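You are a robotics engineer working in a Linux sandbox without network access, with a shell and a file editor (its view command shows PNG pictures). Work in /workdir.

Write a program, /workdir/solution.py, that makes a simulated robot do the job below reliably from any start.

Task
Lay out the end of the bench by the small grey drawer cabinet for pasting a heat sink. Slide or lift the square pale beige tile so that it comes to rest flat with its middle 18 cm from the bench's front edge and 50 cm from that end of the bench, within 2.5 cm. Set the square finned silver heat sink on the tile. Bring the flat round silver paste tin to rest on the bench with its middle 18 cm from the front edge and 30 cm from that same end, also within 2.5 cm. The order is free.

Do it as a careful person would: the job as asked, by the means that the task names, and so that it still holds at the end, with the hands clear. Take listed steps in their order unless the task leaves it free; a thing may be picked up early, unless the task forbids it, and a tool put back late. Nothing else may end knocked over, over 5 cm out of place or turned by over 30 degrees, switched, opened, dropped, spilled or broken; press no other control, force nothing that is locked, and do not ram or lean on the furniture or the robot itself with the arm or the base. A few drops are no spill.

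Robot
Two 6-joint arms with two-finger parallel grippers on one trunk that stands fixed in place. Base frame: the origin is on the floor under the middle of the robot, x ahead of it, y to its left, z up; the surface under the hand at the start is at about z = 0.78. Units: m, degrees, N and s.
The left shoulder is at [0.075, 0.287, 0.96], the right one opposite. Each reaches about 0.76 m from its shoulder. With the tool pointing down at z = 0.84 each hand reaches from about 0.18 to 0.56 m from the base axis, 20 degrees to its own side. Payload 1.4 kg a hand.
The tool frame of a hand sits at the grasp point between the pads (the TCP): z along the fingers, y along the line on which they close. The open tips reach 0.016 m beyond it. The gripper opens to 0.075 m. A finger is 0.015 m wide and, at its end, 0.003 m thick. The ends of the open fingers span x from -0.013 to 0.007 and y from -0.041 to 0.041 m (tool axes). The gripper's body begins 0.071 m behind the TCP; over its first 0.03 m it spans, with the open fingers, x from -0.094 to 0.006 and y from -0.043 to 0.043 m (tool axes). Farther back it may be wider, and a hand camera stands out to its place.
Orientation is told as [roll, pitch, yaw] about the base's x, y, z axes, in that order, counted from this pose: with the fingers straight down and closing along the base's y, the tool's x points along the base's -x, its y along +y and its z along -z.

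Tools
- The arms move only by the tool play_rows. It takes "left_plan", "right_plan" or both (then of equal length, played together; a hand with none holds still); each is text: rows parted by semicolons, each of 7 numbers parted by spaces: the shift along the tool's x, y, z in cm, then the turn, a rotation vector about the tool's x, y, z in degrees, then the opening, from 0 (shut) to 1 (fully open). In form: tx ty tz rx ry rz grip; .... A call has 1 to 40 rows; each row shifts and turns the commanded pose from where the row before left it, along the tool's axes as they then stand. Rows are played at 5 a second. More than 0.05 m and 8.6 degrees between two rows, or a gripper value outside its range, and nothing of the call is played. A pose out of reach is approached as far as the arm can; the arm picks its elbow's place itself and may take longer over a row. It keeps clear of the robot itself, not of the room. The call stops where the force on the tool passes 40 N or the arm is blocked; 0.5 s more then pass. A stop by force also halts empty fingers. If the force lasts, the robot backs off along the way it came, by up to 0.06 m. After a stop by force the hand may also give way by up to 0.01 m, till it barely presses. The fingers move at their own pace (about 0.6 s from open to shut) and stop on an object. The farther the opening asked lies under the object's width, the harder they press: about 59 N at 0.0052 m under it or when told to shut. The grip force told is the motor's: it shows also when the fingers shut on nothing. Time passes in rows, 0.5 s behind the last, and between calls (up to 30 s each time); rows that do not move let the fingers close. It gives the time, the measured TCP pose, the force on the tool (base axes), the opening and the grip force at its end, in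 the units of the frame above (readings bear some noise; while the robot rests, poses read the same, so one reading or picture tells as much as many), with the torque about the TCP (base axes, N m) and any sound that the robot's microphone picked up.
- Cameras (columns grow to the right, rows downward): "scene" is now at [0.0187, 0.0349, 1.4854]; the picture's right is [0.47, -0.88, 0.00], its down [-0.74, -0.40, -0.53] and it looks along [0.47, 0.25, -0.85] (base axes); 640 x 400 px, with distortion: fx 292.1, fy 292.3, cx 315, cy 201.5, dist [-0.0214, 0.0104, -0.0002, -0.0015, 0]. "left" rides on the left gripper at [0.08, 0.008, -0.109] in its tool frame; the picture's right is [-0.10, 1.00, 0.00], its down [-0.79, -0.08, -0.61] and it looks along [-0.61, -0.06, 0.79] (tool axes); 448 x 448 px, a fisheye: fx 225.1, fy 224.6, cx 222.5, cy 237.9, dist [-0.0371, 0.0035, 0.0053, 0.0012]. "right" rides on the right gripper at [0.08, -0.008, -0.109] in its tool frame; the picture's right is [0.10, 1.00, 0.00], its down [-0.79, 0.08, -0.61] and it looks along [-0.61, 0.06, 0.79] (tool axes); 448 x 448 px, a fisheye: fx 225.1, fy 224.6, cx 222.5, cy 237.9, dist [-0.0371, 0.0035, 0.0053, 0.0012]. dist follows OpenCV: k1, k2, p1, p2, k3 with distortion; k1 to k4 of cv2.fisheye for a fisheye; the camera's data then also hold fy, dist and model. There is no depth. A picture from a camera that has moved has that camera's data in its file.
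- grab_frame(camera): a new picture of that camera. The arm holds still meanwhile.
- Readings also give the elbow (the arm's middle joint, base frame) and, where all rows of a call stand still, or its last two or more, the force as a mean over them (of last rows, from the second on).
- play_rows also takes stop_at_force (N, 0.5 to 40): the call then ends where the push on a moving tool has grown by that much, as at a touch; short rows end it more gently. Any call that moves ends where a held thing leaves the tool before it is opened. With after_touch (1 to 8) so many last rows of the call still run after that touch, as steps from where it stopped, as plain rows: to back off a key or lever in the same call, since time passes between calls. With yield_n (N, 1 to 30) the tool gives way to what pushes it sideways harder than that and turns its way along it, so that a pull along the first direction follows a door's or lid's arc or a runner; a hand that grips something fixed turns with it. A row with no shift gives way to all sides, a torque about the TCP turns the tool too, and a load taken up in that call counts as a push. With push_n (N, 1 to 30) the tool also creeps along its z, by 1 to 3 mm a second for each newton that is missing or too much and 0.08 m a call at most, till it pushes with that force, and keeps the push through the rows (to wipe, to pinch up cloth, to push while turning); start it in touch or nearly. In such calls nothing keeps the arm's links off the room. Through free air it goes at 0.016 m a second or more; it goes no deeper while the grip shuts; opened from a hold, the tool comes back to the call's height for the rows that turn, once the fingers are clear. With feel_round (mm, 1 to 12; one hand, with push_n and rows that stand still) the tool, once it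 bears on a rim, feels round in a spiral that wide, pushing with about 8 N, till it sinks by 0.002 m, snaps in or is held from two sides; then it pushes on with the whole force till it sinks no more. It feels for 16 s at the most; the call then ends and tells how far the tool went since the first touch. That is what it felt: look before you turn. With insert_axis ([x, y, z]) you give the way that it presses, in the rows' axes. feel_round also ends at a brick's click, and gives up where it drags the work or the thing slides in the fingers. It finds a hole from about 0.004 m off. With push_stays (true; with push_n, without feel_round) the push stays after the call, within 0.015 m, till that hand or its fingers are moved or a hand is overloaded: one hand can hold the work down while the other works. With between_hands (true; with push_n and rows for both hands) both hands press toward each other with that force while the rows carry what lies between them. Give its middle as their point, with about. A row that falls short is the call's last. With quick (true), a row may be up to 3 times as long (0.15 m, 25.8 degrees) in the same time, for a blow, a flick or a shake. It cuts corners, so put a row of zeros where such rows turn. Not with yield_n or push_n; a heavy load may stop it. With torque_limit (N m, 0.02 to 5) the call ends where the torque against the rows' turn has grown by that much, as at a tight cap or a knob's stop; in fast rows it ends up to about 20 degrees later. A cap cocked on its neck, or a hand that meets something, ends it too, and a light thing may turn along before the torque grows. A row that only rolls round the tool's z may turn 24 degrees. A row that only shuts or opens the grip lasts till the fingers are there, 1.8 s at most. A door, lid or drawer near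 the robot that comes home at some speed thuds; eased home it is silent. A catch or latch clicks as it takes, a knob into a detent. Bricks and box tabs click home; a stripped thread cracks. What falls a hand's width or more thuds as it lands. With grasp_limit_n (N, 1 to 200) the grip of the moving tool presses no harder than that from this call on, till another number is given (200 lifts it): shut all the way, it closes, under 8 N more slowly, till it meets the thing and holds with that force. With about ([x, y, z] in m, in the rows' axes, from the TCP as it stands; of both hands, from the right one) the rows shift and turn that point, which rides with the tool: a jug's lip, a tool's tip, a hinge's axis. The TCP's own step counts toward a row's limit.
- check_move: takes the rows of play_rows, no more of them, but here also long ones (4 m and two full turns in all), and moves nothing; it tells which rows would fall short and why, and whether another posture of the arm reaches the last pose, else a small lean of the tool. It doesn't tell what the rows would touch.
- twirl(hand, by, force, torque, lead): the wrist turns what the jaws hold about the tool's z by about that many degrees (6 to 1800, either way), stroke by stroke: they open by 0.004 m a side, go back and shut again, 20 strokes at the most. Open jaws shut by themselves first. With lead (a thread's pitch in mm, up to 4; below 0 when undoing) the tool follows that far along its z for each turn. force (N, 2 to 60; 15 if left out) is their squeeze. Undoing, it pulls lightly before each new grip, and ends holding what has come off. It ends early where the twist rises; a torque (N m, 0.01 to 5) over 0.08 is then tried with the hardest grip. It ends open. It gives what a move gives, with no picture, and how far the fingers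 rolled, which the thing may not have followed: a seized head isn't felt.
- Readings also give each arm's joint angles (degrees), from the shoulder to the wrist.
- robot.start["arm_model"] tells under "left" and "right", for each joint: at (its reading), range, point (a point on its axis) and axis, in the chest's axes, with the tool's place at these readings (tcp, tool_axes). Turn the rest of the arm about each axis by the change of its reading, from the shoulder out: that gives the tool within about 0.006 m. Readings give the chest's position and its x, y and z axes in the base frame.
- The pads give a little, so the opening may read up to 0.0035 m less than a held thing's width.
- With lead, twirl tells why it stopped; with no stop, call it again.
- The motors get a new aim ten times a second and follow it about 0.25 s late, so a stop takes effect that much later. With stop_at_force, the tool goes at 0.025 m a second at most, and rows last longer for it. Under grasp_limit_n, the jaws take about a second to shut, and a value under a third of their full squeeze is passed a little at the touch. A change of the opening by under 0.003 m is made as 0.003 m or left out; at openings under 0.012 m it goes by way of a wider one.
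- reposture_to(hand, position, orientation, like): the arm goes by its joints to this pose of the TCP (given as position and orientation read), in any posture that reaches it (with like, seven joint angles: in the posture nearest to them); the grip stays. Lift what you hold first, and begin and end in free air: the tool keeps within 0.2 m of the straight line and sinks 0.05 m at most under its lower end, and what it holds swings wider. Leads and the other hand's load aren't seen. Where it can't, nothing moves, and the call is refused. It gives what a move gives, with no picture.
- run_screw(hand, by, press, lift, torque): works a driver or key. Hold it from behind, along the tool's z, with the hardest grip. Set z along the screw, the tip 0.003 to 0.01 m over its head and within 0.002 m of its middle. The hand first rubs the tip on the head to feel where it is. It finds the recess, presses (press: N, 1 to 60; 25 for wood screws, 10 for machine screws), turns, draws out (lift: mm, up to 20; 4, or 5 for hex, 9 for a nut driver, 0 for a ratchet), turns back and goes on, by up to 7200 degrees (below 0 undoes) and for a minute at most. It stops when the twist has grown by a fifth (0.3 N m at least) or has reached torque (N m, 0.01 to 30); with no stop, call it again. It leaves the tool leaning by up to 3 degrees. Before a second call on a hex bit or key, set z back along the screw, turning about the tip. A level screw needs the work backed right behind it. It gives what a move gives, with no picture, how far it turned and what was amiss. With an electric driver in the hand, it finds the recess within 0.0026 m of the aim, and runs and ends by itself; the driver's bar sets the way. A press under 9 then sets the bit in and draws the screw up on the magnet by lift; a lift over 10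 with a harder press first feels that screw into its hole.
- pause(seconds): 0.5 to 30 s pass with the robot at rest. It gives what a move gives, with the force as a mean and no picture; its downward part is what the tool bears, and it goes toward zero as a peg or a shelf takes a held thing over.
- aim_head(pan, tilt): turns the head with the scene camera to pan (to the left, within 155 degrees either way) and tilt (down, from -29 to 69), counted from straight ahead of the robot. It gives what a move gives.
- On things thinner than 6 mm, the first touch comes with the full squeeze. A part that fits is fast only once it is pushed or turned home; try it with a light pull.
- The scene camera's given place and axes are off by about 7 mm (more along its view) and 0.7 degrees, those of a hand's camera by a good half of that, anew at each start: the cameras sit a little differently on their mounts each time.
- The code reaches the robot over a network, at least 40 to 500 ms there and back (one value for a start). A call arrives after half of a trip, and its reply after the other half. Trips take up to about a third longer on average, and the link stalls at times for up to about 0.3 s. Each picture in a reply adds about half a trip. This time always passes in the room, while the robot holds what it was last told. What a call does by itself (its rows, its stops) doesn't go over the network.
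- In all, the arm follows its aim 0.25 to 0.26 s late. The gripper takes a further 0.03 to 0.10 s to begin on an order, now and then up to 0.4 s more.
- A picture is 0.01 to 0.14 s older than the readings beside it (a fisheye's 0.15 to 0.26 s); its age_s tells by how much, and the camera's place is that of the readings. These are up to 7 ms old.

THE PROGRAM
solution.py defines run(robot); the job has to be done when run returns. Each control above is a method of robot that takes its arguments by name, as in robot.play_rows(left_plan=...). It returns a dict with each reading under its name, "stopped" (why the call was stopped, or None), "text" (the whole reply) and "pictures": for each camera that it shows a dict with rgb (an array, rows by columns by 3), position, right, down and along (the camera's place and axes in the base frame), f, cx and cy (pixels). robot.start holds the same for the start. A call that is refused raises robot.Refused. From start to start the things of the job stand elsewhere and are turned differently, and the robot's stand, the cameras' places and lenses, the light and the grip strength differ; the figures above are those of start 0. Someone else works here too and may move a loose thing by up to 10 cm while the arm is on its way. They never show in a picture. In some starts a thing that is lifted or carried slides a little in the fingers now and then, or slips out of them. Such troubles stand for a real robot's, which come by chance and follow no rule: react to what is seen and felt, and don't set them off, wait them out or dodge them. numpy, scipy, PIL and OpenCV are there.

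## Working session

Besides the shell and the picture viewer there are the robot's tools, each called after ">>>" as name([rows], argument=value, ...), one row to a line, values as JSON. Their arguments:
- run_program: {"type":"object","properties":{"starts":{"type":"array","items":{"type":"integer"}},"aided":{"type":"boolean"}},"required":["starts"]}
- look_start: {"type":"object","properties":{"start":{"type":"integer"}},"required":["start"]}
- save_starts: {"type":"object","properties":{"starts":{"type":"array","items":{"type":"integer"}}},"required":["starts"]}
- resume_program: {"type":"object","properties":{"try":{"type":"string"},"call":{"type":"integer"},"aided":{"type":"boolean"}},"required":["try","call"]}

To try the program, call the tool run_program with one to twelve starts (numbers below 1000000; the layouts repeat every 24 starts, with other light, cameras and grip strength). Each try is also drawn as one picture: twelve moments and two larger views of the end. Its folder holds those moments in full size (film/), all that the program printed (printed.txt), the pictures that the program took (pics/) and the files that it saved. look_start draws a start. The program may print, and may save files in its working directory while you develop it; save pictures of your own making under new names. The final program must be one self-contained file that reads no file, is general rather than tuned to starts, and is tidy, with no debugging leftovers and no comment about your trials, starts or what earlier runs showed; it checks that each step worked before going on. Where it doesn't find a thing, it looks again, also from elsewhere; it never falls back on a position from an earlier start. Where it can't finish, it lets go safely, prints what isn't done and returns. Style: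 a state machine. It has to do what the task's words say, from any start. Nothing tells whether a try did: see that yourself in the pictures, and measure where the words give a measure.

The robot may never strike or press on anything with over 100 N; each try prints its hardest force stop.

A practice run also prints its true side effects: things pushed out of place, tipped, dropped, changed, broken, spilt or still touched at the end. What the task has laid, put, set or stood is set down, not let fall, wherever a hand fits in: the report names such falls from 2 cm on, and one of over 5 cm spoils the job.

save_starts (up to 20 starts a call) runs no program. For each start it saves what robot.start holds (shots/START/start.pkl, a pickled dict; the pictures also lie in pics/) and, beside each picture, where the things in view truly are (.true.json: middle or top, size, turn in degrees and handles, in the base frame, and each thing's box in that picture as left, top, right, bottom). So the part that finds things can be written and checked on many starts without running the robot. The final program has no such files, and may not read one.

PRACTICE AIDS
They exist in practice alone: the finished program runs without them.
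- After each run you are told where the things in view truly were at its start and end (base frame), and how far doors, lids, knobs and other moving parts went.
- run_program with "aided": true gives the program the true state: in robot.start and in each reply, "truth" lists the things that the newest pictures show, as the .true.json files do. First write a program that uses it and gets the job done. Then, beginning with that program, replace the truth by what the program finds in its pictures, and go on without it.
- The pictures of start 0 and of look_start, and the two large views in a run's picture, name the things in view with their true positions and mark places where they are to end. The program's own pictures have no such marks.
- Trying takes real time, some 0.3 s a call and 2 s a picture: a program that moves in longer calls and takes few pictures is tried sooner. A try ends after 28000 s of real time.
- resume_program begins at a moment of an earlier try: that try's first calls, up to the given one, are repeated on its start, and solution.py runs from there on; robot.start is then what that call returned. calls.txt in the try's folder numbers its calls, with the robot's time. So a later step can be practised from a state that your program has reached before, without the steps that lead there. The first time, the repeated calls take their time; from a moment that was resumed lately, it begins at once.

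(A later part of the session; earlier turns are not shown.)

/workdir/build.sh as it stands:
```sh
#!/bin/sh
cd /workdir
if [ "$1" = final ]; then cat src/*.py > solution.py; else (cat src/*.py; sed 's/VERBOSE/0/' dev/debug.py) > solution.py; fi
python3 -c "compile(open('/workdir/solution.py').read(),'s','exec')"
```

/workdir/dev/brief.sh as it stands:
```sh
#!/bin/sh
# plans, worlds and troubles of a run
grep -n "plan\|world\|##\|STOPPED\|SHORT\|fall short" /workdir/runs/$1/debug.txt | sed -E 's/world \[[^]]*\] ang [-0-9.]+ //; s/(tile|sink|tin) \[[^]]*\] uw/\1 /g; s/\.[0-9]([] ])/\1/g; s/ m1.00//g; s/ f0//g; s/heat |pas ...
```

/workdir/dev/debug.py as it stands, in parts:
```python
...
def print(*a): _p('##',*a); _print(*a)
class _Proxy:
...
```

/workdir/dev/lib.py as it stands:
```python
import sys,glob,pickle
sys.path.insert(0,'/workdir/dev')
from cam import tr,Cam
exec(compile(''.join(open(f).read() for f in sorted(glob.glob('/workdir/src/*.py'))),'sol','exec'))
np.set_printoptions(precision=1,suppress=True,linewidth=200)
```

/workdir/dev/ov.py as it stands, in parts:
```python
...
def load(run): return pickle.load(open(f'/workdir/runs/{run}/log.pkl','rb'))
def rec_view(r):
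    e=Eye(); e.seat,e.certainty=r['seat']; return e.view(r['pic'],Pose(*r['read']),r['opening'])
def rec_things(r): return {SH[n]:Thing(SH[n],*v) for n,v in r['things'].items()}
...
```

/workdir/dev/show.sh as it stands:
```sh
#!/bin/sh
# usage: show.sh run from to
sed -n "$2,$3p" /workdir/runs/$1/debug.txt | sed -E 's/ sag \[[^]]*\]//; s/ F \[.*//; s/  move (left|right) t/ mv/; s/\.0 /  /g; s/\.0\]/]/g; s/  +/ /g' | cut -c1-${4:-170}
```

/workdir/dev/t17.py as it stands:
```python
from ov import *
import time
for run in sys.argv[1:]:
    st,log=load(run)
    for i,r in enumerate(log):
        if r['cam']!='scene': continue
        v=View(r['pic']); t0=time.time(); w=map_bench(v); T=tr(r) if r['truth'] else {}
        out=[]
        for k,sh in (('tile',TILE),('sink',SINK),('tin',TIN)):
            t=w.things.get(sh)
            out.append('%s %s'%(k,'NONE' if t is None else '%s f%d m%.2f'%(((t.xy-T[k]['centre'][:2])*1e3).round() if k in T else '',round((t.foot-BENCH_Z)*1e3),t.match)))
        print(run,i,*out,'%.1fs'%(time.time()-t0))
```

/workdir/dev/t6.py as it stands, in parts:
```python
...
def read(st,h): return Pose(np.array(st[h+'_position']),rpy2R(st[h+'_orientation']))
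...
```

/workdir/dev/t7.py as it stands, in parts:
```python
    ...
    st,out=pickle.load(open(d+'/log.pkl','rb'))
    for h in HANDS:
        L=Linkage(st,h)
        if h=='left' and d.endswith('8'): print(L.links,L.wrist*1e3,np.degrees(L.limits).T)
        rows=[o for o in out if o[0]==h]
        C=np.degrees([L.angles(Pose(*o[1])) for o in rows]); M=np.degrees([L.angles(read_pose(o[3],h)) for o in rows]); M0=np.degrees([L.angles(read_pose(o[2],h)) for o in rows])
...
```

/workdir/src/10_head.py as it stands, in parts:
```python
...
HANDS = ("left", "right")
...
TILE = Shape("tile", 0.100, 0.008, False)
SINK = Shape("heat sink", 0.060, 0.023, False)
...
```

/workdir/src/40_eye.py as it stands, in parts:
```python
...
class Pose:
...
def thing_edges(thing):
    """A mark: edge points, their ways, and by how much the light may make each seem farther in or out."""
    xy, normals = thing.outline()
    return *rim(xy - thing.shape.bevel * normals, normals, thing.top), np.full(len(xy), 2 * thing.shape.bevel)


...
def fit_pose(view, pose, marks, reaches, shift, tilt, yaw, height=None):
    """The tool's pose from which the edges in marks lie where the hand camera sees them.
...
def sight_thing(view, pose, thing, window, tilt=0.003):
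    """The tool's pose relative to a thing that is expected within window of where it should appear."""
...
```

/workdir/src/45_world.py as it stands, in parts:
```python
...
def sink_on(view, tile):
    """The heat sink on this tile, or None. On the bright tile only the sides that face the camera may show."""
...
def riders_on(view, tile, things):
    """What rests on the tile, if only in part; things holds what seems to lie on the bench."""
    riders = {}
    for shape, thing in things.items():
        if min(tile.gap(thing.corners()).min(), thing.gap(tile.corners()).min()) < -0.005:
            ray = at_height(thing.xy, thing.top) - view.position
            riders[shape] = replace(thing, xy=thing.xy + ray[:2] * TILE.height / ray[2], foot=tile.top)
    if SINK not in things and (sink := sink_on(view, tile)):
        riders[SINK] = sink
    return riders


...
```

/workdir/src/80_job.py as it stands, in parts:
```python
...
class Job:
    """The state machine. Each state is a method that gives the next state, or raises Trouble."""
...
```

```bash
cd /workdir/dev && python3 t17.py 017_start37 | head -7; python3 t17.py $(cd ../runs; ls -d 013_* 016_* 017_start3[89] 017_start4*) | grep -E "f8|NONE" | cut -c1-150
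```

```text
017_start37 0 tile [-8. -2.] f0 m1.00 sink [-15.  -6.] f0 m1.00 tin [-12.  -2.] f0 m1.00 1.0s
017_start37 3 tile [-7. -0.] f0 m1.00 sink [-15.  -6.] f0 m1.00 tin [-12.  -2.] f0 m1.00 0.9s
017_start37 20 tile [-5.  4.] f0 m1.00 sink [-15.  -6.] f0 m1.00 tin [-12.  -2.] f0 m1.00 1.0s
017_start37 25 tile [-4.  6.] f0 m0.71 sink [-7.  8.] f8 m0.81 tin [-12.  -2.] f0 m1.00 1.0s
017_start37 40 tile [-5.  5.] f0 m0.71 sink [-7.  6.] f8 m0.79 tin [-12.  -2.] f0 m1.00 1.0s
017_start37 49 tile [-5.  5.] f0 m0.69 sink [-8.  6.] f8 m0.76 tin [-12.  -2.] f0 m1.00 0.9s
017_start37 52 tile [-5.  5.] f0 m0.69 sink [-8.  6.] f8 m0.76 tin [-12.  -2.] f0 m1.00 1.0s
013_start24 57 tile [ 4. -7.] f0 m0.58 sink [ 4. -9.] f8 m0.46 tin [ 7. -7.] f0 m1.00 0.9s
013_start25 19 tile [ 9. -4.] f0 m0.77 sink [ 8. -3.] f8 m0.44 tin [11. -5.] f0 m1.00 0.9s
013_start25 22 tile [ 9. -4.] f0 m0.77 sink [ 8. -3.] f8 m0.44 tin [11. -4.] f0 m1.00 1.0s
013_start26 20 tile [ 2. 11.] f0 m0.81 sink [ 1. 11.] f8 m0.44 tin [ 3. 15.] f0 m1.00 1.0s
013_start26 24 tile [ 2. 11.] f0 m0.81 sink [ 1. 11.] f8 m0.44 tin [ 2. 13.] f0 m1.00 1.0s
013_start29 23 tile [0. 3.] f0 m0.91 sink [0. 3.] f8 m0.50 tin [-1.  6.] f0 m1.00 1.0s
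013_start29 26 tile [0. 3.] f0 m0.91 sink [0. 3.] f8 m0.50 tin [-1.  6.] f0 m1.00 1.0s
013_start29 29 tile [0. 3.] f0 m0.91 sink [0. 3.] f8 m0.50 tin [-1.  4.] f0 m1.00 1.0s
013_start31 28 tile [11.  3.] f0 m0.79 sink [12.  3.] f8 m0.46 tin [14.  6.] f0 m1.00 1.0s
013_start31 31 tile [11.  3.] f0 m0.79 sink [12.  3.] f8 m0.46 tin [14.  6.] f0 m1.00 1.0s
013_start31 34 tile [11.  3.] f0 m0.79 sink [12.  3.] f8 m0.46 tin [12.  6.] f0 m1.00 1.0s
016_start30 33 tile [13. -4.] f0 m0.77 sink [13. -3.] f8 m0.48 tin [16. -1.] f0 m1.00 1.1s
016_start30 36 tile [13. -4.] f0 m0.77 sink [13. -3.] f8 m0.48 tin [14. -2.] f0 m1.00 1.1s
016_start32 23 tile [-15.   7.] f0 m0.65 sink [-16.   7.] f8 m0.46 tin [-16.   4.] f0 m1.00 1.1s
016_start32 26 tile [-15.   7.] f0 m0.65 sink [-16.   7.] f8 m0.46 tin [-15.   5.] f0 m1.00 1.1s
016_start33 19 tile [-3.  4.] f0 m0.77 sink [-4.  5.] f8 m0.46 tin [-3.  1.] f0 m1.00 1.0s
016_start33 22 tile [-3.  4.] f0 m0.77 sink [-4.  5.] f8 m0.46 tin [-2.  2.] f0 m1.00 1.0s
016_start34 32 tile [-16.  16.] f0 m0.77 sink [-15.  17.] f8 m0.41 tin [-15.  12.] f0 m1.00 1.1s
016_start34 36 tile [-16.  16.] f0 m0.77 sink [-15.  17.] f8 m0.41 tin [-13.  13.] f0 m1.00 1.1s
016_start35 19 tile [9. 8.] f0 m0.62 sink [8. 7.] f8 m0.44 tin [ 9. 10.] f0 m1.00 1.1s
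016_start35 22 tile [9. 8.] f0 m0.62 sink [8. 7.] f8 m0.44 tin [10.  9.] f0 m1.00 1.1s
016_start36 18 tile [11. -1.] f0 m0.79 sink [11. -1.] f8 m0.41 tin [15. -1.] f0 m1.00 1.1s
016_start36 21 tile [11. -1.] f0 m0.79 sink [11. -1.] f8 m0.42 tin [14. -1.] f0 m1.00 1.1s
017_start38 27 tile [ 0. -1.] f0 m0.79 sink [ 0. -1.] f8 m0.42 tin [ 1. -3.] f0 m1.00 1.1s
017_start38 30 tile [ 0. -1.] f0 m0.79 sink [ 0. -1.] f8 m0.42 tin [ 2. -2.] f0 m1.00 1.1s
017_start39 19 tile [ 26. -16.] f0 m0.73 sink [ 25. -17.] f8 m0.48 tin [ 28. -10.] f0 m1.00 1.1s
017_start39 22 tile [ 26. -16.] f0 m0.73 sink [ 24. -17.] f8 m0.48 tin [ 28. -13.] f0 m0.99 1.1s
017_start40 18 tile [0. 3.] f0 m0.79 sink [-0.  3.] f8 m0.45 tin [4. 4.] f0 m1.00 1.0s
017_start40 22 tile [0. 3.] f0 m0.79 sink [-0.  3.] f8 m0.45 tin [3. 4.] f0 m1.00 1.0s
017_start41 55 tile [-13.   6.] f0 m0.60 sink [-9.  4.] f8 m0.78 tin [-10.   1.] f0 m1.00 1.0s
017_start41 58 tile [-13.   6.] f0 m0.60 sink [-9.  4.] f8 m0.77 tin [-10.   1.] f0 m1.00 1.0s
017_start41 61 tile [-13.   6.] f0 m0.60 sink [-9.  4.] f8 m0.78 tin [-10.   3.] f0 m1.00 1.0s
017_start42 26 tile [-7.  6.] f0 m0.65 sink [-8.  6.] f8 m0.42 tin [-8.  3.] f0 m1.00 1.0s
017_start42 29 tile [-7.  6.] f0 m0.67 sink [-8.  6.] f8 m0.42 tin [-7.  4.] f0 m1.00 1.0s
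017_start42 32 tile [-7.  6.] f0 m0.67 sink [-8.  6.] f8 m0.42 tin [-6.  5.] f0 m1.00 1.0s
```

```bash
cd /workdir && grep -n "SURVEY\|CHOOSE" runs/017_start37/debug.txt | head -12; grep -n "SURVEY\|CHOOSE" runs/017_start41/debug.txt | head -4
```

```text
1:SURVEY t 0 call 0
3:CHOOSE t 9.3 call 4
15:SURVEY t 20.8 call 11
17:CHOOSE t 26.9 call 14
73:SURVEY t 66.5 call 51
75:CHOOSE t 72.2 call 54
108:SURVEY t 115.8 call 80
110:CHOOSE t 122.8 call 83
160:SURVEY t 156.6 call 114
162:CHOOSE t 164.5 call 117
194:SURVEY t 189.2 call 136
196:CHOOSE t 197.7 call 139
1:SURVEY t 0 call 0
3:CHOOSE t 9.4 call 4
15:SURVEY t 24.3 call 11
17:CHOOSE t 30.9 call 14
```

```bash
cd /workdir && python3 - <<'E'
def sub(path, old, new):
    s=open(path).read(); assert s.count(old)==1,(path,old,s.count(old)); open(path,'w').write(s.replace(old,new))
sub('src/45_world.py','''    if SINK not in things and (sink := sink_on(view, tile)):''','''    if (SINK in riders or SINK not in things) and (sink := sink_on(view, tile)):''')
E
cd dev; python3 t17.py 017_start37 | sed -n 4,6p; python3 t17.py 017_start41 | tail -2; cd ..; ./build.sh
```

```text
017_start37 25 tile [-4.  6.] f0 m0.71 sink [-7.  8.] f8 m0.58 tin [-12.  -2.] f0 m1.00 1.1s
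017_start37 40 tile [-5.  5.] f0 m0.71 sink [-9.  7.] f8 m0.55 tin [-12.  -2.] f0 m1.00 1.1s
017_start37 49 tile [-5.  5.] f0 m0.71 sink [-10.   7.] f8 m0.55 tin [-12.  -2.] f0 m1.00 1.1s
017_start41 58 tile [-13.   6.] f0 m0.60 sink [-12.   6.] f8 m0.46 tin [-10.   1.] f0 m1.00 1.1s
017_start41 61 tile [-13.   6.] f0 m0.60 sink [-12.   6.] f8 m0.46 tin [-10.   3.] f0 m1.00 1.0s
```

>>> resume_program(try="017_start37", call=80, aided=true)

```text
start 37: the program crashed; ended at 116 s after 0 calls; force stops 0; side effects: none; picture: runs/018_start37/film.png
truly, at the start (base frame, m): ceramic tile middle [0.377, 0.073, 0.784], turned 172.0 degrees; repair bench middle [0.934, -1.06, 0.39], turned 180.0 degrees; spare heat sink middle [0.508, 0.258, 0.791], turned 166.0 degrees; thermal paste tin middle [0.511, 0.155, 0.789], turned 70.0 degrees; top left small parts cabinet drawer middle [0.655, 0.22, 1.028], slid to 0.0 (shut 0.0, open 0.125); second left small parts cabinet drawer middle [0.655, 0.22, 0.955], slid to 0.0 (shut 0.0, open 0.125); third left small parts cabinet drawer middle [0.655, 0.22, 0.882], slid to 0.0 (shut 0.0, open 0.125); job card middle [0.625, -0.11, 0.78], turned -99.0 degrees; bottom left small parts cabinet drawer middle [0.655, 0.22, 0.809], slid to 0.0 (shut 0.0, open 0.125); grey block battery middle [0.605, -0.288, 0.803], turned -172.0 degrees
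truly, at the end (base frame, m): ceramic tile middle [0.474, -0.266, 0.784], turned 169.0 degrees; repair bench middle [0.934, -1.06, 0.39], turned 180.0 degrees; spare heat sink middle [0.458, -0.21, 0.799], turned 148.0 degrees; thermal paste tin middle [0.511, 0.155, 0.789], turned 70.0 degrees; grey block battery middle [0.605, -0.288, 0.803], turned -172.0 degrees; job card middle [0.625, -0.11, 0.78], turned -99.0 degrees; button board middle [0.68, -0.22, 0.786], turned -163.0 degrees; purple block battery middle [0.668, -0.338, 0.803], turned 142.0 degrees; green block battery middle [0.705, -0.295, 0.803], turned -155.0 degrees; paste spreader middle [0.65, -0.42, 0.784], turned 156.0 degrees; ink pad middle [0.74, -0.12, 0.785], turned -167.0 degrees; backlight strip middle [0.755, -0.47, 0.787], turned 180.0 degrees; fuse and battery tester middle [0.84, -0.25, 0.795], turned 180.0 degrees; water beaker middle [0.87, -0.125, 0.827], turned -90.0 degrees; cooling fan rotor middle [0.84, -0.39, 0.793], turned to -0.0 degrees (shut 0.0, open 360.0); cooling fan middle [0.84, -0.402, 0.792], turned 180.0 degrees
truly, parts that move: top left small parts cabinet drawer slides from 0 (shut) to 125 (open) mm: 0 at the start, 0 to 0 on the way, 0 at the end; second left small parts cabinet drawer slides from 0 (shut) to 125 (open) mm: 0 at the start, 0 to 0 on the way, 0 at the end; third left small parts cabinet drawer slides from 0 (shut) to 125 (open) mm: 0 at the start, 0 to 0 on the way, 0 at the end; bottom left small parts cabinet drawer slides from 0 (shut) to 125 (open) mm: 0 at the start, 0 to 0 on the way, 0 at the end; third second small parts cabinet drawer slides from 0 (shut) to 125 (open) mm: 0 at the start, 0 to 0 on the way, 0 at the end; bottom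 second small parts cabinet drawer slides from 0 (shut) to 125 (open) mm: 0 at the start, 0 to 0 on the way, 0 at the end; second second small parts cabinet drawer slides from 0 (shut) to 125 (open) mm: 0 at the start, 0 to 0 on the way, 0 at the end; top second small parts cabinet drawer slides from 0 (shut) to 125 (open) mm: 0 at the start, 0 to 0 on the way, 0 at the end
Traceback (most recent call last):
  File "solution.py", line 1708, in run
    p=_Proxy(robot); job=Job(p); p.job=job
                         ~~~^^^
  File "solution.py", line 1369, in __init__
    self.arms = {hand: Arm(robot, hand) for hand in HANDS}
                       ~~~^^^^^^^^^^^^^
  File "solution.py", line 1190, in __init__
    self.eye.view(robot.start["pictures"][hand], self.read, self.opening)
                  ~~~~~~~~~~~~~~~~~~~~~~~^^^^^^
KeyError: 'left'
```

```bash
cd /workdir && python3 - <<'E'
s=open('dev/debug.py').read()
s=s.replace('''    p=_Proxy(robot); job=Job(p); p.job=job
''','''    for h in HANDS:
        if h not in robot.start['pictures']: robot.start['pictures'][h]=robot.grab_frame(camera=h)['pictures'][h]
    p=_Proxy(robot); job=Job(p); p.job=job
''')
open('dev/debug.py','w').write(s)
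E
./build.sh
```

```text
(no output)
```

>>> resume_program(try="017_start37", call=80, aided=true)

```text
start 37: the program ran to its end; ended at 296 s after 114 calls; force stops 0; side effects: none; picture: runs/019_start37/film.png
truly, at the start (base frame, m): ceramic tile middle [0.377, 0.073, 0.784], turned 172.0 degrees; repair bench middle [0.934, -1.06, 0.39], turned 180.0 degrees; spare heat sink middle [0.508, 0.258, 0.791], turned 166.0 degrees; thermal paste tin middle [0.511, 0.155, 0.789], turned 70.0 degrees; top left small parts cabinet drawer middle [0.655, 0.22, 1.028], slid to 0.0 (shut 0.0, open 0.125); second left small parts cabinet drawer middle [0.655, 0.22, 0.955], slid to 0.0 (shut 0.0, open 0.125); third left small parts cabinet drawer middle [0.655, 0.22, 0.882], slid to 0.0 (shut 0.0, open 0.125); job card middle [0.625, -0.11, 0.78], turned -99.0 degrees; bottom left small parts cabinet drawer middle [0.655, 0.22, 0.809], slid to 0.0 (shut 0.0, open 0.125); grey block battery middle [0.605, -0.288, 0.803], turned -172.0 degrees
truly, at the end (base frame, m): ceramic tile middle [0.47, -0.208, 0.784], turned -179.0 degrees; repair bench middle [0.934, -1.06, 0.39], turned 180.0 degrees; spare heat sink middle [0.469, -0.208, 0.799], turned 179.0 degrees; thermal paste tin middle [0.473, 0.005, 0.789], turned 75.0 degrees
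truly, parts that move: top left small parts cabinet drawer slides from 0 (shut) to 125 (open) mm: 0 at the start, 0 to 0 on the way, 0 at the end; second left small parts cabinet drawer slides from 0 (shut) to 125 (open) mm: 0 at the start, 0 to 0 on the way, 0 at the end; third left small parts cabinet drawer slides from 0 (shut) to 125 (open) mm: 0 at the start, 0 to 0 on the way, 0 at the end; bottom left small parts cabinet drawer slides from 0 (shut) to 125 (open) mm: 0 at the start, 0 to 0 on the way, 0 at the end; cooling fan rotor turns from 0 (shut) to 360 (open) degrees: -0 at the start, -0 to -0 on the way, -0 at the end; third second small parts cabinet drawer slides from 0 (shut) to 125 (open) mm: 0 at the start, 0 to 0 on the way, 0 at the end; bottom second small parts cabinet drawer slides from 0 (shut) to 125 (open) mm: 0 at the start, 0 to 0 on the way, 0 at the end; second second small parts cabinet drawer slides from 0 (shut) to 125 (open) mm: 0 at the start, 0 to 0 on the way, 0 at the end
Trouble in carry: stopped in row 8 (left hand): the held thing left the tool; the commanded pose is now the measured one
RESULT tile 18 tin 6 sink 1 z799 steps 5
```

>>> resume_program(try="017_start41", call=11, aided=true)

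```text
start 41: the program ran to its end; ended at 436 s after 229 calls; force stops 0; side effects: none; picture: runs/020_start41/film.png
truly, at the start (base frame, m): ceramic tile middle [0.547, -0.015, 0.784], turned -180.0 degrees; repair bench middle [0.984, -1.06, 0.39], turned 180.0 degrees; spare heat sink middle [0.591, 0.271, 0.791], turned -160.0 degrees; thermal paste tin middle [0.63, 0.111, 0.789], turned -170.0 degrees; second left small parts cabinet drawer middle [0.705, 0.22, 0.955], slid to 0.0 (shut 0.0, open 0.125); top left small parts cabinet drawer middle [0.705, 0.22, 1.028], slid to 0.0 (shut 0.0, open 0.125); third left small parts cabinet drawer middle [0.705, 0.22, 0.882], slid to 0.0 (shut 0.0, open 0.125); bottom left small parts cabinet drawer middle [0.705, 0.22, 0.809], slid to 0.0 (shut 0.0, open 0.125); job card middle [0.675, -0.11, 0.78], turned -99.0 degrees; grey block battery middle [0.655, -0.288, 0.803], turned -172.0 degrees
truly, at the end (base frame, m): ceramic tile middle [0.515, -0.198, 0.784], turned 164.0 degrees; repair bench middle [0.984, -1.06, 0.39], turned 180.0 degrees; spare heat sink middle [0.514, -0.198, 0.799], turned 164.0 degrees; thermal paste tin middle [0.521, 0.013, 0.789], turned -173.0 degrees
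truly, parts that move: second left small parts cabinet drawer slides from 0 (shut) to 125 (open) mm: 0 at the start, 0 to 0 on the way, 0 at the end; top left small parts cabinet drawer slides from 0 (shut) to 125 (open) mm: 0 at the start, 0 to 0 on the way, 0 at the end; third left small parts cabinet drawer slides from 0 (shut) to 125 (open) mm: 0 at the start, 0 to 0 on the way, 0 at the end; bottom left small parts cabinet drawer slides from 0 (shut) to 125 (open) mm: 0 at the start, 0 to 0 on the way, 0 at the end; third second small parts cabinet drawer slides from 0 (shut) to 125 (open) mm: 0 at the start, 0 to 0 on the way, 0 at the end; bottom second small parts cabinet drawer slides from 0 (shut) to 125 (open) mm: 0 at the start, 0 to 0 on the way, 0 at the end; second second small parts cabinet drawer slides from 0 (shut) to 125 (open) mm: 0 at the start, 0 to 0 on the way, 0 at the end; top second small parts cabinet drawer slides from 0 (shut) to 125 (open) mm: 0 at the start, 0 to 0 on the way, 0 at the end
Trouble in push: lost sight of the tile
Trouble in push: the tile doesn't follow the fingers
Trouble in carry: stopped in row 7 (right hand): the held thing left the tool; the commanded pose is now the measured one
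RESULT tile 9 tin 3 sink 1 z799 steps 7
```

```bash
cd /workdir && dev/brief.sh 019_start37; dev/brief.sh 020_start41; for d in runs/019_* runs/020_*; do awk -v d=$d '/plan Push tile/{if(s)print s; s=d" "$6" "$7" "$8" "$9":"} /^PUSH/{p=1} /^WITHDRAW/{p=0} p&&/move/{for(i=1;i<=NF;i++)if($i=="tipz")s=s" "int($(i+1)+.5)} END{print s}' $d/debug.txt; done; dev/show.sh 020_start41 5 125 150 | sed -E 's/ sink \[.*//'
```

```text
5: [304 160] sink [163 503] y61 f8 m0.58 tin [216 150] y0 tile [181 562] y80 m0.71
6: plan Carry tin left yaw -30 tilt 30 lean 0 -> [464 2] [180 300]
20: STOPPED ['head pan, tilt: [4.9, 60]', 'stopped in row 8 (left hand): the held thing left the tool; the commanded pose is now the measured one']
21:## Trouble in carry: stopped in row 8 (left hand): the held thing left the tool; the commanded pose is now the measured one
28: [304 160] sink [163 503] y61 f8 m0.58 tin [191 265] y0 tile [181 562] y80 m0.71
29: plan Carry tin right yaw -0 tilt 30 lean 0 -> [464 2] [180 300]
54: [304 160] sink [163 503] y61 f8 m0.58 tin [180 296] y0 tile [181 562] y80 m0.71
55: plan Carry sink right yaw 61 tilt 20 lean 0 -> [364 40] [80 260]
77: [304 160] sink [79 269] y60 tin [180 296] y0 tile [181 562] y80
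78: plan Push tile right yaw -88 tilt 8 lean 0 -> [467 -197] [180 500]
110: [304 160] sink [79 269] y60 tin [180 296] y0 tile [177 505] y2
111: plan Carry sink right yaw 60 tilt 10 lean 0 -> [464 -203] [177 505]
139: [304 160] tin [180 296] y0 tile [177 505] y2 m0.60 sink [176 506] y1 f8 m0.44
5: [310 164] sink [247 38] y20 m0.97 tin [287 196] y0 tile [156 264] y90
6: plan Push tile right yaw 75 tilt 40 lean 0 -> [431 -169] [101 479]
114: [310 164] sink [247 38] y20 m0.97 tin [287 196] y0 tile [98 475] y74
115: plan Push tile right yaw -17 tilt 8 lean 0 -> [509 -190] [180 500]
128:## Trouble in push: lost sight of the tile
135: [310 164] sink [247 38] y20 m0.97 tin [287 196] y0 tile [99 476] y73
136: plan Push tile right yaw -17 tilt 24 lean 0 -> [509 -190] [180 500]
180:## Trouble in push: the tile doesn't follow the fingers
188: [310 164] sink [247 38] y20 m0.97 tin [287 196] y0 tile [173 501] y73
189: plan Carry sink left yaw 20 tilt 40 lean 0 -> [411 -9] [80 320]
215: [310 164] sink [84 308] y19 tin [287 196] y0 tile [173 501] y73
216: plan Carry sink right yaw 19 tilt 20 lean 0 -> [502 -191] [173 501]
228: STOPPED ['head pan, tilt: [4.9, 60]', 'stopped in row 7 (right hand): the held thing left the tool; the commanded pose is now the measured one']
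229:## Trouble in carry: stopped in row 7 (right hand): the held thing left the tool; the commanded pose is now the measured one
236: [310 164] sink [99 346] y14 tin [288 196] y0 tile [173 501] y73
237: plan Carry sink right yaw 14 tilt 20 lean 0 -> [502 -191] [173 501]
266: [310 164] tin [287 196] y0 tile [173 501] y73 m0.77 sink [172 501] y73 f8 m0.25
267: plan Carry tin left yaw 20 tilt 44 lean 0 -> [511 9] [180 300]
292: [310 164] tin [180 293] y0 tile [173 501] y73 m0.77 sink [172 500] y74 f8 m0.25
runs/019_start37 -88 tilt 8 lean: 3 3 4 4 3
runs/020_start41 75 tilt 40 lean: 4 9 26 5 6 7 28 5 8 30 1 6 8 26 2 6 9 26 5 5 6 26 6 6 7 26 2 4 8 25 4 5 6 4 5 5 5 5 5 3 20
runs/020_start41 -17 tilt 8 lean: 4
runs/020_start41 -17 tilt 24 lean: 3 4 4 4 4 4 4 4 4 4 4
 world [334.1 311.4] ang -0.5 [310 164] heat
 plan Push tile right yaw 75 tilt 40 lean 0 -> [431.2 -169.5] [101.7 479.9]
APPROACH t 33.7 call 5
 pic 1 right call 7 tile [498 42 784] y-180 t0
 correct by [-9.1 -0.7 1.4] [0.4 0.1 0.1] shift [-9.1 -0.7 1.4] [0.3 -0.2 0.1] tipz 68.0
 mv 45.8 to [505.8 110.2 818.1] err [0.6 -0.3 3.6] [0.3 -0.6 -0.3] tipz 25.7 op 75 sp 20
 mv 47 to [505.8 110.2 818.1] err [1.6 0.6 2.6] [0.1 -0.2 -0] tipz 24.7 op 75 sp 17
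 mv 48.4 to [505.8 110.2 818.1] err [0.8 1.2 2.7] [0.1 -0.2 0] tipz 24.8 op 75 sp 17
 pic 2 right call 11 tile [498 42 784] y-180 t0
 correct by [0.6 -1.2 -1.9] [0 -0 -0] shift [-8.5 -1.8 -0.5] [0.3 -0.2 0.1] tipz 22.9
 mv 51 to [505.8 110.2 798.1] err [-2.7 0.7 -0.8] [-0 0.5 0.1] tipz 1.2 op 75 sp 20
PUSH t 51 call 12
 pic 3 right call 13 tile [498 42 784] y-180 t0
 correct by [0 0 0.4] [0 -0 -0] shift [-8.5 -1.8 -0.1] [0.3 -0.2 0.1] tipz 1.6
 mv 54 to [496.5 86.8 798.1] err [3 7.8 1.4] [1.5 -1.4 1] tipz 3.6 op 75 sp 41
 pic 4 right call 15 tile [496 38 784] y179 t0
 correct by [0 0 0.1] [0 -0 0] shift [-8.5 -1.8 0] [0.3 -0.3 0.1] tipz 3.7
 mv 57.2 to [493.7 72.5 798.6] err [1.6 1.5 6.4] [0.6 -0.7 0.2] tipz 8.5 op 75 sp 33
 pic 5 right call 17 tile [493 31 784] y175 t0
 correct by [0 0 0.9] [0.1 -0 0] shift [-8.5 -1.8 0.9] [0.4 -0.4 0.1] tipz 9.4
 mv 62.1 to [502 93.6 808.6] err [1.1 2.8 13.9] [0.4 -0.8 0.3] tipz 25.9 op 75 sp 10
 mv 64 to [502 93.6 798.6] err [1 0.3 3.1] [0.3 -0.2 -0.3] tipz 5.1 op 75 sp 13
 mv 65.9 to [496.5 69.9 798.6] err [1.8 8.1 3.9] [1.4 -1.2 0.8] tipz 6 op 75 sp 31
 pic 6 right call 22 tile [491 27 784] y173 t0
 correct by [0 0 -1.2] [0 -0 0] shift [-8.5 -1.8 -0.3] [0.4 -0.4 0.1] tipz 4.8
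 mv 68.8 to [492.2 54.3 798.6] err [3.5 4.1 4.9] [1.1 -1.1 0.5] tipz 7 op 75 sp 42
 pic 7 right call 24 tile [486 15 784] y167 t0
 correct by [0 0 1] [0.1 -0 0] shift [-8.5 -1.8 0.7] [0.4 -0.5 0.1] tipz 8.0
 mv 73.2 to [494 71.3 808.6] err [3.6 3 15.9] [1.1 -1.3 0.1] tipz 28 op 75 sp 30
 mv 75.1 to [494 71.3 798.6] err [-1.9 0.6 2.6] [-0.1 0.1 -0.1] tipz 4.6 op 75 sp 32
 mv 77 to [486.3 49.3 798.9] err [5.4 9.8 6.3] [2.1 -1.1 0.3] tipz 8.4 op 75 sp 29
 pic 8 right call 29 tile [486 14 784] y166 t0
 correct by [0 0 -0.8] [0.1 -0 0] shift [-8.5 -1.8 -0.1] [0.5 -0.5 0.1] tipz 7.6
 mv 81.3 to [494 70.1 808.9] err [3.5 3.1 17.8] [0.9 -1.1 -0] tipz 29.8 op 75 sp 9
 mv 83.4 to [494 70.1 798.9] err [-2 -1 -0.6] [-0.3 0.1 -0] tipz 1.3 op 75 sp 14
 mv 85.3 to [485.6 44.9 798.9] err [2.3 9.5 3.6] [1.8 -1 0.8] tipz 5.7 op 75 sp 33
 pic 9 right call 34 tile [483 7 784] y167 t0
 correct by [0 0 0.2] [-0 0 -0] shift [-8.5 -1.8 0] [0.5 -0.5 0.1] tipz 5.8
 mv 88.3 to [482.1 30.6 798.9] err [4.2 7.9 5.8] [1.5 -1.3 0.4] tipz 7.9 op 75 sp 43
 pic 10 right call 36 tile [481 -6 784] y166 t0
 correct by [0 0 0.7] [0.1 0 0] shift [-8.5 -1.8 0.8] [0.5 -0.6 0.1] tipz 8.7
 mv 92.7 to [488.9 50 808.9] err [1.9 2.7 14.2] [0.6 -0.8 0.1] tipz 26.2 op 75 sp 25
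 mv 94.6 to [488.9 50 798.9] err [0.3 -1.7 0.1] [-0.2 0.1 -0.3] tipz 2.1 op 75 sp 28
 mv 96.5 to [482.8 24.1 798.9] err [1.9 10 4.1] [1.8 -1.2 0.6] tipz 6.2 op 75 sp 47
 pic 11 right call 41 tile [478 -13 784] y166 t0
 correct by [0 0 -0.4] [-0 0 -0] shift [-8.5 -1.8 0.3] [0.5 -0.5 0.1] tipz 5.7
 mv 99.6 to [479.4 12 799.1] err [2.2 1.3 7.3] [0.6 -0.4 0.2] tipz 9.3 op 75 sp 37
 pic 12 right call 43 tile [477 -18 784] y167 t0
 correct by [0 0 0.7] [0.1 -0 -0] shift [-8.5 -1.8 1] [0.6 -0.6 0.1] tipz 10.0
 mv 104.4 to [486 39.8 809.1] err [1.9 2.5 14.2] [0.8 -0.6 0.2] tipz 26.2 op 75 sp 13
 mv 106.3 to [486 39.8 799.1] err [0.1 0.7 3.4] [-0.1 -0.4 -0] tipz 5.4 op 75 sp 17
 mv 108.2 to [480 16.3 799.1] err [3.3 10.4 2.6] [1.8 -1.4 0.4] tipz 4.6 op 75 sp 35
 pic 13 right call 48 tile [475 -22 784] y166 t0
 correct by [0 0 -0.9] [-0 0 0] shift [-8.5 -1.8 0.2] [0.5 -0.6 0.1] tipz 3.8
 mv 111.2 to [477.6 3 799.1] err [1.8 4.7 4.2] [1 -0.9 0.2] tipz 6.2 op 75 sp 44
 pic 14 right call 50 tile [471 -39 784] y166 t0
 correct by [0 0 0.5] [0 0 0] shift [-8.5 -1.8 0.6] [0.6 -0.6 0.1] tipz 6.7
 mv 115.5 to [479.6 17.4 809.1] err [2.4 2.9 14] [0.6 -0.7 0] tipz 26 op 75 sp 30
 mv 117.4 to [479.6 17.4 799.1] err [1.4 -1.8 3.8] [0 -0.3 -0.3] tipz 5.8 op 75 sp 35
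 mv 119.4 to [475.4 -6.9 799.1] err [3.1 12.1 4.4] [2.5 -1.2 0.4] tipz 6.4 op 75 sp 33
 pic 15 right call 55 tile [471 -42 784] y166 t0
 correct by [0 -0 -0.1] [0 -0 0] shift [-8.5 -1.8 0.6] [0.6 -0.6 0.1] tipz 6.3
 mv 122.4 to [472.7 -18.3 799.1] err [1.9 8.4 5.1] [1.6 -0.9 1.1] tipz 7.1 op 75 sp 40
 pic 16 right call 57 tile [467 -57 784] y167 t0
 correct by [0 0 -0] [0.1 -0 -0] shift [-8.5 -1.8 0.6] [0.7 -0.6 0.1] tipz 7.1
 mv 126.6 to [476 -0.1 809.1] err [1.5 3.5 14.2] [0.6 -0.8 0.1] tipz 26.2 op 75 sp 24
 mv 128.5 to [476 -0.1 799.1] err [-1 -1.1 0] [-0.2 0.1 -0.1] tipz 2 op 75 sp 28
 mv 130.4 to [468.7 -25.4 799.1] err [4.7 10.3 2.4] [1.7 -1 0.7] tipz 4.4 op 75 sp 45
 pic 17 right call 62 tile [466 -64 784] y166 t0
 correct by [0 0 -0.2] [0 0 0] shift [-8.5 -1.8 0.4] [0.7 -0.6 0.1] tipz 4.2
 mv 133.5 to [467.9 -37.1 798.9] err [3.3 3.2 6.3] [1.3 -0.9 0] tipz 8.2 op 75 sp 37
 pic 18 right call 64 tile [461 -82 784] y165 t0
 correct by [0 0 0.1] [0 -0 0] shift [-8.5 -1.8 0.6] [0.7 -0.6 0.1] tipz 8.3
 mv 137.7 to [469.5 -25 808.9] err [2.8 2.9 13.1] [0.6 -0.9 0.1] tipz 25.1 op 75 sp 24
 mv 139.6 to [469.5 -25 798.9] err [0.5 -1.4 1.7] [-0 -0.1 -0.3] tipz 3.7 op 75 sp 29
 mv 141.6 to [463.7 -50.5 798.9] err [2.3 12.4 2.8] [2 -1 0.5] tipz 4.7 op 75 sp 46
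 pic 19 right call 69 tile [459 -88 784] y166 t0
 correct by [0 0 -0.5] [0 0 -0] shift [-8.5 -1.8 0.1] [0.7 -0.7 0.1] tipz 4.2
 mv 144.5 to [459.9 -61.7 798.9] err [3.5 5.8 3.8] [1.4 -1 0.6] tipz 5.7 op 75 sp 55
 pic 20 right call 71 tile [457 -105 784] y166 t0
 correct by [0 0 0.3] [0 -0 -0] shift [-8.5 -1.8 0.4] [0.7 -0.7 0.1] tipz 6.0
 mv 147.5 to [456.4 -79.4 798.9] err [1.5 -0.4 2.4] [0.5 -0.5 -0.3] tipz 4.4 op 75 sp 68
 pic 21 right call 73 tile [450 -129 784] y165 t0
 correct by [0 0 0.4] [0.1 -0 0] shift [-8.5 -1.8 0.8] [0.8 -0.7 0.1] tipz 4.8
 mv 150.4 to [450.5 -103.5 798.9] err [1.3 5.3 2.8] [0.9 -0.7 0.1] tipz 4.8 op 75 sp 83
 pic 22 right call 75 tile [445 -147 784] y165 t0
 correct by [0 0 0.3] [0.1 -0 -0] shift [-8.5 -1.8 1.1] [0.8 -0.8 0.1] tipz 5.1
 mv 153.2 to [446.9 -116.9 798.9] err [1.9 4.1 2.9] [0.6 -0.6 0.6] tipz 4.9 op 75 sp 86
 pic 23 right call 77 tile [442 -161 784] y166 t0
 correct by [0 0 0.1] [0.1 -0 -0] shift [-8.5 -1.8 1.1] [0.9 -0.8 0.1] tipz 4.9
 mv 155.5 to [446.3 -117.3 798.9] err [1.7 3.7 2.8] [0.6 -0.4 0.5] tipz 4.8 op 75 sp 86
 pic 24 right call 79 tile [442 -161 784] y166 t0
 correct by [0 0 0.6] [0.1 -0 0] shift [-8.5 -1.8 1.7] [0.9 -0.9 0.1] tipz 5.3
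 mv 157.9 to [446.6 -117.1 798.9] err [1.2 3.1 3.2] [0.6 -0.4 0.4] tipz 5.2 op 75 sp 86
 pic 25 right call 81 tile [442 -161 784] y166 t0
 correct by [0 0 0.1] [0.1 -0 0] shift [-8.5 -1.8 1.8] [1 -0.9 0.1] tipz 5.3
 mv 160.2 to [446.5 -117 798.9] err [1.3 2.9 3.2] [0.6 -0.4 0.2] tipz 5.2 op 75 sp 86
 pic 26 right call 83 tile [442 -161 784] y166 t0
 correct by [0 0 0.1] [0.1 -0 0] shift [-8.5 -1.8 1.8] [1 -1 0.1] tipz 5.2
 mv 162.5 to [446.3 -117 798.9] err [-0.9 -5.5 1.2] [-1.1 0.3 -0.7] tipz 3.3 op 75 sp 84
 pic 27 right call 85 tile [439 -171 784] y165 t0
 correct by [0 0 -0.1] [0 -0 0] shift [-8.5 -1.8 1.8] [1 -1 0.1] tipz 3.2
 mv 166.7 to [448.6 -111.9 806.9] err [1.7 3 9.7] [0.4 -0.6 0.2] tipz 19.7 op 75 sp 78
WITHDRAW t 166.7 call 87
 mv 169.9 to [450.3 -108.6 846.9] err [2.8 1 7] [0.1 -0.1 -0] tipz 57 op 75 sp 63
SURVEY t 169.9 call 89
 pic 28 scene call 92 tile [439 -171 784] y165 t0
CHOOSE t 175.5 call 92
 check every row is in reach
 world [334.1 311.1] ang -0.5 [310 164] heat
 plan Push tile right yaw -17 tilt 8 lean 0 -> [509.4 -190.5] [180 500]
APPROACH t 175.5 call 93
 pic 29 right call 95 tile [439 -171 784] y165 t0
 correct by [-2.2 10.4 0.2] [-0.3 0.4 -0.7] shift [-10.7 8.5 2] [1 -0.5 -0.7] tipz 60.4
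 mv 187 to [358.6 -144.2 818.7] err [-0.9 1.3 0.8] [0.1 -0.5 -0.4] tipz 22.8 op 75 sp 101
 pic 30 right call 97 tile [439 -171 784] y165 t0
 correct by [-2.1 -0.9 0.8] [0 -0 0.7] shift [-12.8 7.7 2.8] [1 -0.5 0] tipz 23.6
 mv 190 to [358.6 -144.2 798.7] err [-1.2 -0.3 0.7] [0.4 -0 0.4] tipz 2.7 op 75 sp 108
PUSH t 190 call 98
 pic 31 right call 99 tile [439 -171 784] y165 t0
 correct by [0 0 -0.3] [0 -0 -0] shift [-12.8 7.7 2.5] [1 -0.5 0] tipz 2.4
```

```bash
cd /workdir && dev/show.sh 020_start41 124 181 150 | sed -E 's/ sink \[.*//' | grep -v "correct by \[-\?0 -\?0"; cat dev/t18.py; cd dev; python3 ov.py 020_start41 31 32 47
```

```text
 pic 31 right call 99 tile [439 -171 784] y165 t0
 mv 193 to [381.3 -151.6 798.7] err [-9.8 2.2 2.2] [0.2 2.2 0.7] tipz 4.3 op 75 sp 99
 pic 32 right call 101 tile [440 -172 784] y164 t0
## Trouble in push: lost sight of the tile
WITHDRAW t 193 call 101
 mv 197.8 to [369.4 -147.8 846.5] err [2.1 1.6 8.2] [0.2 -0.3 0.1] tipz 58.2 op 75 sp 76
SURVEY t 197.8 call 103
 pic 33 scene call 106 tile [440 -172 784] y164 t0
CHOOSE t 203.8 call 106
 check every row is in reach
 world [334.1 311.4] ang -0.5 [310 164] heat
 plan Push tile right yaw -17 tilt 24 lean 0 -> [509.4 -190.3] [180 500]
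APPROACH t 203.8 call 107
 pic 34 right call 109 tile [440 -172 784] y164 t0
 correct by [0.9 0.6 -0.4] [-0 0.3 -0.4] shift [-12 8.3 2.1] [1.2 -0.2 -0.4] tipz 58.2
 mv 215.1 to [357.5 -145 819.1] err [-0.3 -0.5 0.4] [0.1 -0.1 -0.3] tipz 22.4 op 75 sp 103
 pic 35 right call 111 tile [440 -172 784] y164 t0
 correct by [-1.6 0.1 0.5] [-0 -0.1 0.5] shift [-13.6 8.4 2.6] [1.2 -0.3 0.1] tipz 23.0
 mv 218.1 to [357.5 -145 799.1] err [-1.2 0.3 1] [0.1 -0.1 -0] tipz 3 op 75 sp 100
PUSH t 218.1 call 112
 pic 36 right call 113 tile [440 -172 784] y164 t0
 mv 221.1 to [381.8 -152.3 799.1] err [-6.7 0.6 0.5] [0.1 1.2 0.5] tipz 2.5 op 75 sp 120
 pic 37 right call 115 tile [446 -174 784] y164 t0
 mv 224.1 to [400.4 -159.2 798.9] err [-6.5 1 1.5] [0.1 1.1 0.2] tipz 3.6 op 75 sp 109
 pic 38 right call 117 tile [464 -181 784] y164 t0
 mv 227.1 to [417.9 -164.2 798.9] err [-4.5 0.4 1.9] [0.1 1.5 -0] tipz 4 op 75 sp 104
 pic 39 right call 119 tile [483 -187 784] y163 t0
 mv 230 to [437.4 -169.3 798.9] err [-7.3 0.2 2] [-0.2 1.3 0.1] tipz 4.1 op 75 sp 101
 pic 40 right call 121 tile [500 -192 784] y164 t0
 mv 232.8 to [450.6 -173.4 798.9] err [-7.4 -0.6 1.6] [0 1.9 0.1] tipz 3.7 op 75 sp 96
 pic 41 right call 123 tile [513 -197 784] y164 t0
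 mv 235.4 to [450.4 -174 798.9] err [-7 -0.1 2.1] [0 1.8 0.1] tipz 4.2 op 75 sp 96
 pic 42 right call 125 tile [513 -197 784] y164 t0
 mv 238 to [450.7 -174.1 798.9] err [-7.2 -0.4 1.6] [-0 1.3 0.1] tipz 3.7 op 75 sp 98
 pic 43 right call 127 tile [513 -197 784] y164 t0
 mv 240.5 to [450.8 -174.5 798.9] err [-6.9 -0.1 2.1] [-0.1 1.4 0.2] tipz 4.1 op 75 sp 97
 pic 44 right call 129 tile [514 -197 784] y164 t0
 mv 242.8 to [450.6 -174.6 798.9] err [-6.4 -0.4 1.7] [-0.1 1.3 0.2] tipz 3.7 op 75 sp 97
 pic 45 right call 131 tile [514 -197 784] y164 t0
 mv 245.2 to [450.5 -175 798.9] err [-5.7 -0.2 1.9] [-0.2 1.4 0.2] tipz 4 op 75 sp 97
 pic 46 right call 133 tile [514 -197 784] y164 t0
 mv 247.5 to [450.7 -175.2 798.9] err [-5.8 -0.2 1.6] [-0.1 1.2 0.2] tipz 3.7 op 75 sp 98
 pic 47 right call 135 tile [515 -197 784] y164 t0
## Trouble in push: the tile doesn't follow the fingers
WITHDRAW t 247.5 call 135
from worlds import *
import time, multiprocessing as mp
def perturb(w,rng,sh):
    for _ in range(100):
        t=w.things[sh]; n=replace(t,xy=t.xy+rng.uniform(.04,.1)*heading(rng.uniform(0,7)),yaw=t.yaw+rng.normal(0,.3))
        pts=at_height(np.vstack([n.outline()[0],n.corners()]),BENCH_Z+.002)
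        if w.gap(pts,[sh]).min()>.004 and min(m.min() for m in w.bench.measure(pts))>0.003: return w.moved(n)
    return w
def sim(k):
    s=k%24; w,L=truth_world(s); rng=np.random.default_rng(k); seq=[]; t0=time.time()
    when=-1 if k<24 else (0 if k%5 else 1); sh=SHAPES[rng.integers(3)] if when==0 else TILE
    for n in range(10):
        if n==when: w=perturb(w,rng,sh); seq.append('(%s>%s)'%(sh.name[-4:],np.round(w.bench.measure(w.things[sh].xy),2).tolist()))
        mis=[x for x in SHAPES if length(w.things[x].xy-goal_of(w,x)[0])>.01]
        if not mis: return k,True,seq,time.time()-t0
        j=next(filter(None,plans(w,L,mis)),None)
        if j is None: seq.append('STUCK '+str({x.name[-4:]:np.round(w.bench.measure(t.xy),3).tolist() for x,t in w.things.items()})); break
        g=replace(j.thing,xy=j.goal) if isinstance(j,Push) else j.goal
        e=Rotation.from_matrix(j.contact.axes@TOOL_DOWN).as_euler('yxz',degrees=True)
        at=length(g.xy-goal_of(w,g.shape)[0])<.01
        seq.append('%s:%s%s t%.0f%s%s'%(type(j).__name__[0],j.thing.shape.name[-4:],j.hand[0].upper(),-e[0],'' if isinstance(j,Push) else ' h%.0f'%((j.route[0].foot-j.thing.foot)*1e3),'' if at else str(np.round(w.bench.measure(g.xy),2).tolist())))
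        w=w.moved(g)
    return k,False,seq,time.time()-t0
if __name__=='__main__':
    a,b=int(sys.argv[1]),int(sys.argv[2]); mn=int(sys.argv[3]) if len(sys.argv)>3 else 0
    with mp.Pool() as p: R=p.map(sim,range(a,b),1)
    for k,ok,seq,t in R:
        if not ok or len(seq)>=mn: print(k,'' if ok else 'FAIL',' '.join(seq),'%.0fs'%t)
    print(sum(r[1] for r in R),'of',len(R))
```

View /workdir/v/a.png

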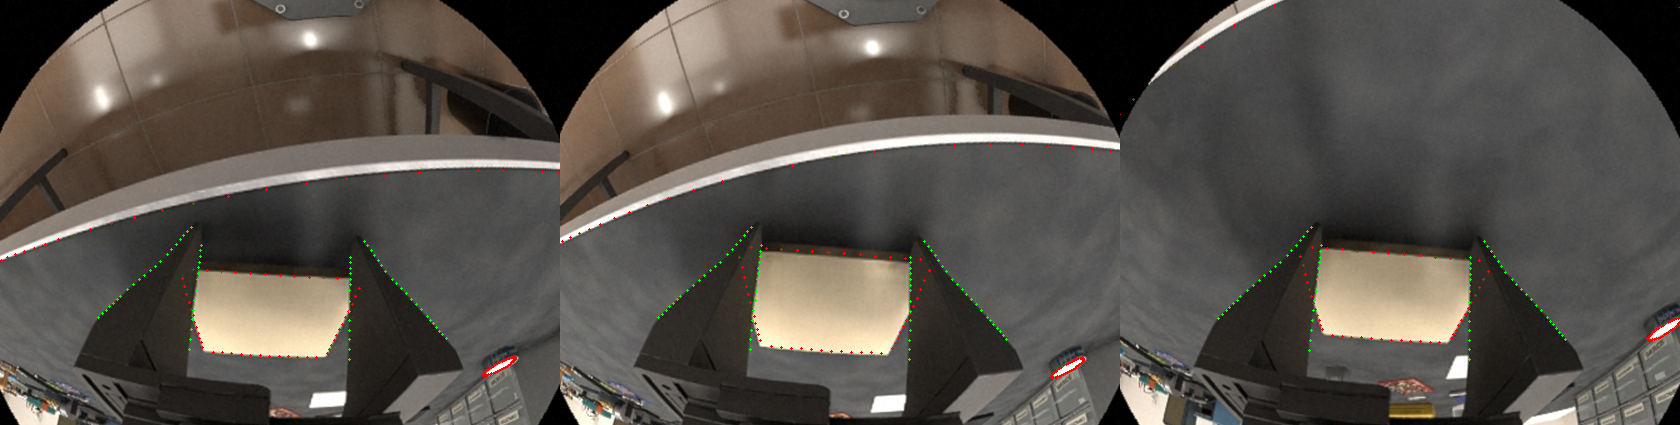

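```bash
cd /workdir/dev && cat > t22.py <<'E'
from ov import *
st,log=load('020_start41')
for i in (31,32,36,37,38,41,47):
    r=log[i]; v=rec_view(r); t=rec_things(r)[TILE]; p=Pose(*r['pose'])
    if i==32: t=replace(t,xy=t.xy+np.array([.014,-.005]))
    f=sight_thing(v,p,t,0.025)
    print(i,f is not None, fit_pose(v,p,[thing_edges(t)],(12,8,6,4,3,2,2),0.006,0.003,0.06)[1:])
E
python3 t22.py; cd ..; grep -h -A14 "^PUSH" runs/017_start38/debug.txt runs/016_start34/debug.txt | grep move | sed -E 's/.*err/err/' | head -16; nproc
```

```text
31 True (0.9972636557136685, 0.375)
32 False (0.9995712308805734, 0.3333333333333333)
36 True (0.9958448093774076, 0.7083333333333334)
37 True (0.9983610206964708, 0.625)
38 True (0.9969149188921459, 0.6041666666666666)
41 True (0.9980114351618304, 0.6041666666666666)
47 True (0.9988868256267069, 0.5833333333333334)
err [1.2 1.9 0.1] [0.2 0.1 -0.1] tipz 3.6 sag [0.1 0.1 0.1 -0.1 0.3 -0.0] op 75.0 sp 35 F [-3.1, -3.8, 0.7]
err [-1.8 7.4 -0.9] [1.4 -0.2 0.2] tipz 2.5 sag [0.3 0.1 0.0 1.0 0.7 0.2] op 75.0 sp 50 F [2.2, 5.9, 0.1]
err [0.5 1.0 -0.2] [0.7 -0.1 0.2] tipz 3.3 sag [0.3 0.4 -0.4 1.6 0.9 -0.0] op 75.0 sp 61 F [2.0, 5.7, -1.2]
err [-0.6 3.0 1.5] [0.4 0.2 -0.1] tipz 5.0 sag [0.4 0.2 0.1 1.4 1.2 0.2] op 75.0 sp 71 F [2.4, 6.6, -0.2]
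err [0.6 7.4 0.9] [1.5 -0.4 0.8] tipz 4.4 sag [0.1 -0.3 0.7 0.8 0.5 -0.4] op 75.0 sp 36 F [-1.4, -0.4, -1.8]
err [-2.8 6.2 0.8] [1.0 0.0 0.3] tipz 4.3 sag [0.4 -0.3 0.6 1.4 0.9 -0.1] op 75.0 sp 44 F [3.3, 6.8, -0.2]
err [-0.4 -1.6 4.0] [0.0 0.5 -0.0] tipz 7.5 sag [0.3 -0.1 1.0 0.6 1.3 -0.2] op 75.0 sp 39 F [-5.1, -2.9, 0.9]
err [-2.1 7.0 1.8] [1.4 0.2 -0.0] tipz 5.3 sag [0.5 0.0 1.0 1.2 2.0 0.2] op 75.0 sp 40 F [-3.2, 0.2, 2.1]
err [0.4 1.1 -0.2] [0.0 0.2 -0.0] tipz 3.3 sag [0.0 -0.2 0.4 -0.3 0.1 0.1] op 75.0 sp 39 F [-4.8, -1.1, 1.2]
err [-3.3 4.7 0.1] [0.3 0.4 0.3] tipz 3.5 sag [0.5 -0.1 0.3 -0.4 0.4 0.3] op 75.0 sp 37 F [-4.9, 0.1, 1.7]
err [-2.3 2.8 0.8] [0.4 0.7 0.0] tipz 4.2 sag [0.6 -0.2 0.7 -1.0 0.9 0.4] op 75.0 sp 36 F [-4.2, 0.8, 1.8]
err [-1.5 2.2 0.4] [0.4 0.3 0.2] tipz 3.9 sag [0.7 -0.2 0.7 -1.1 1.3 0.4] op 75.0 sp 36 F [2.7, 3.7, 0.4]
2
```

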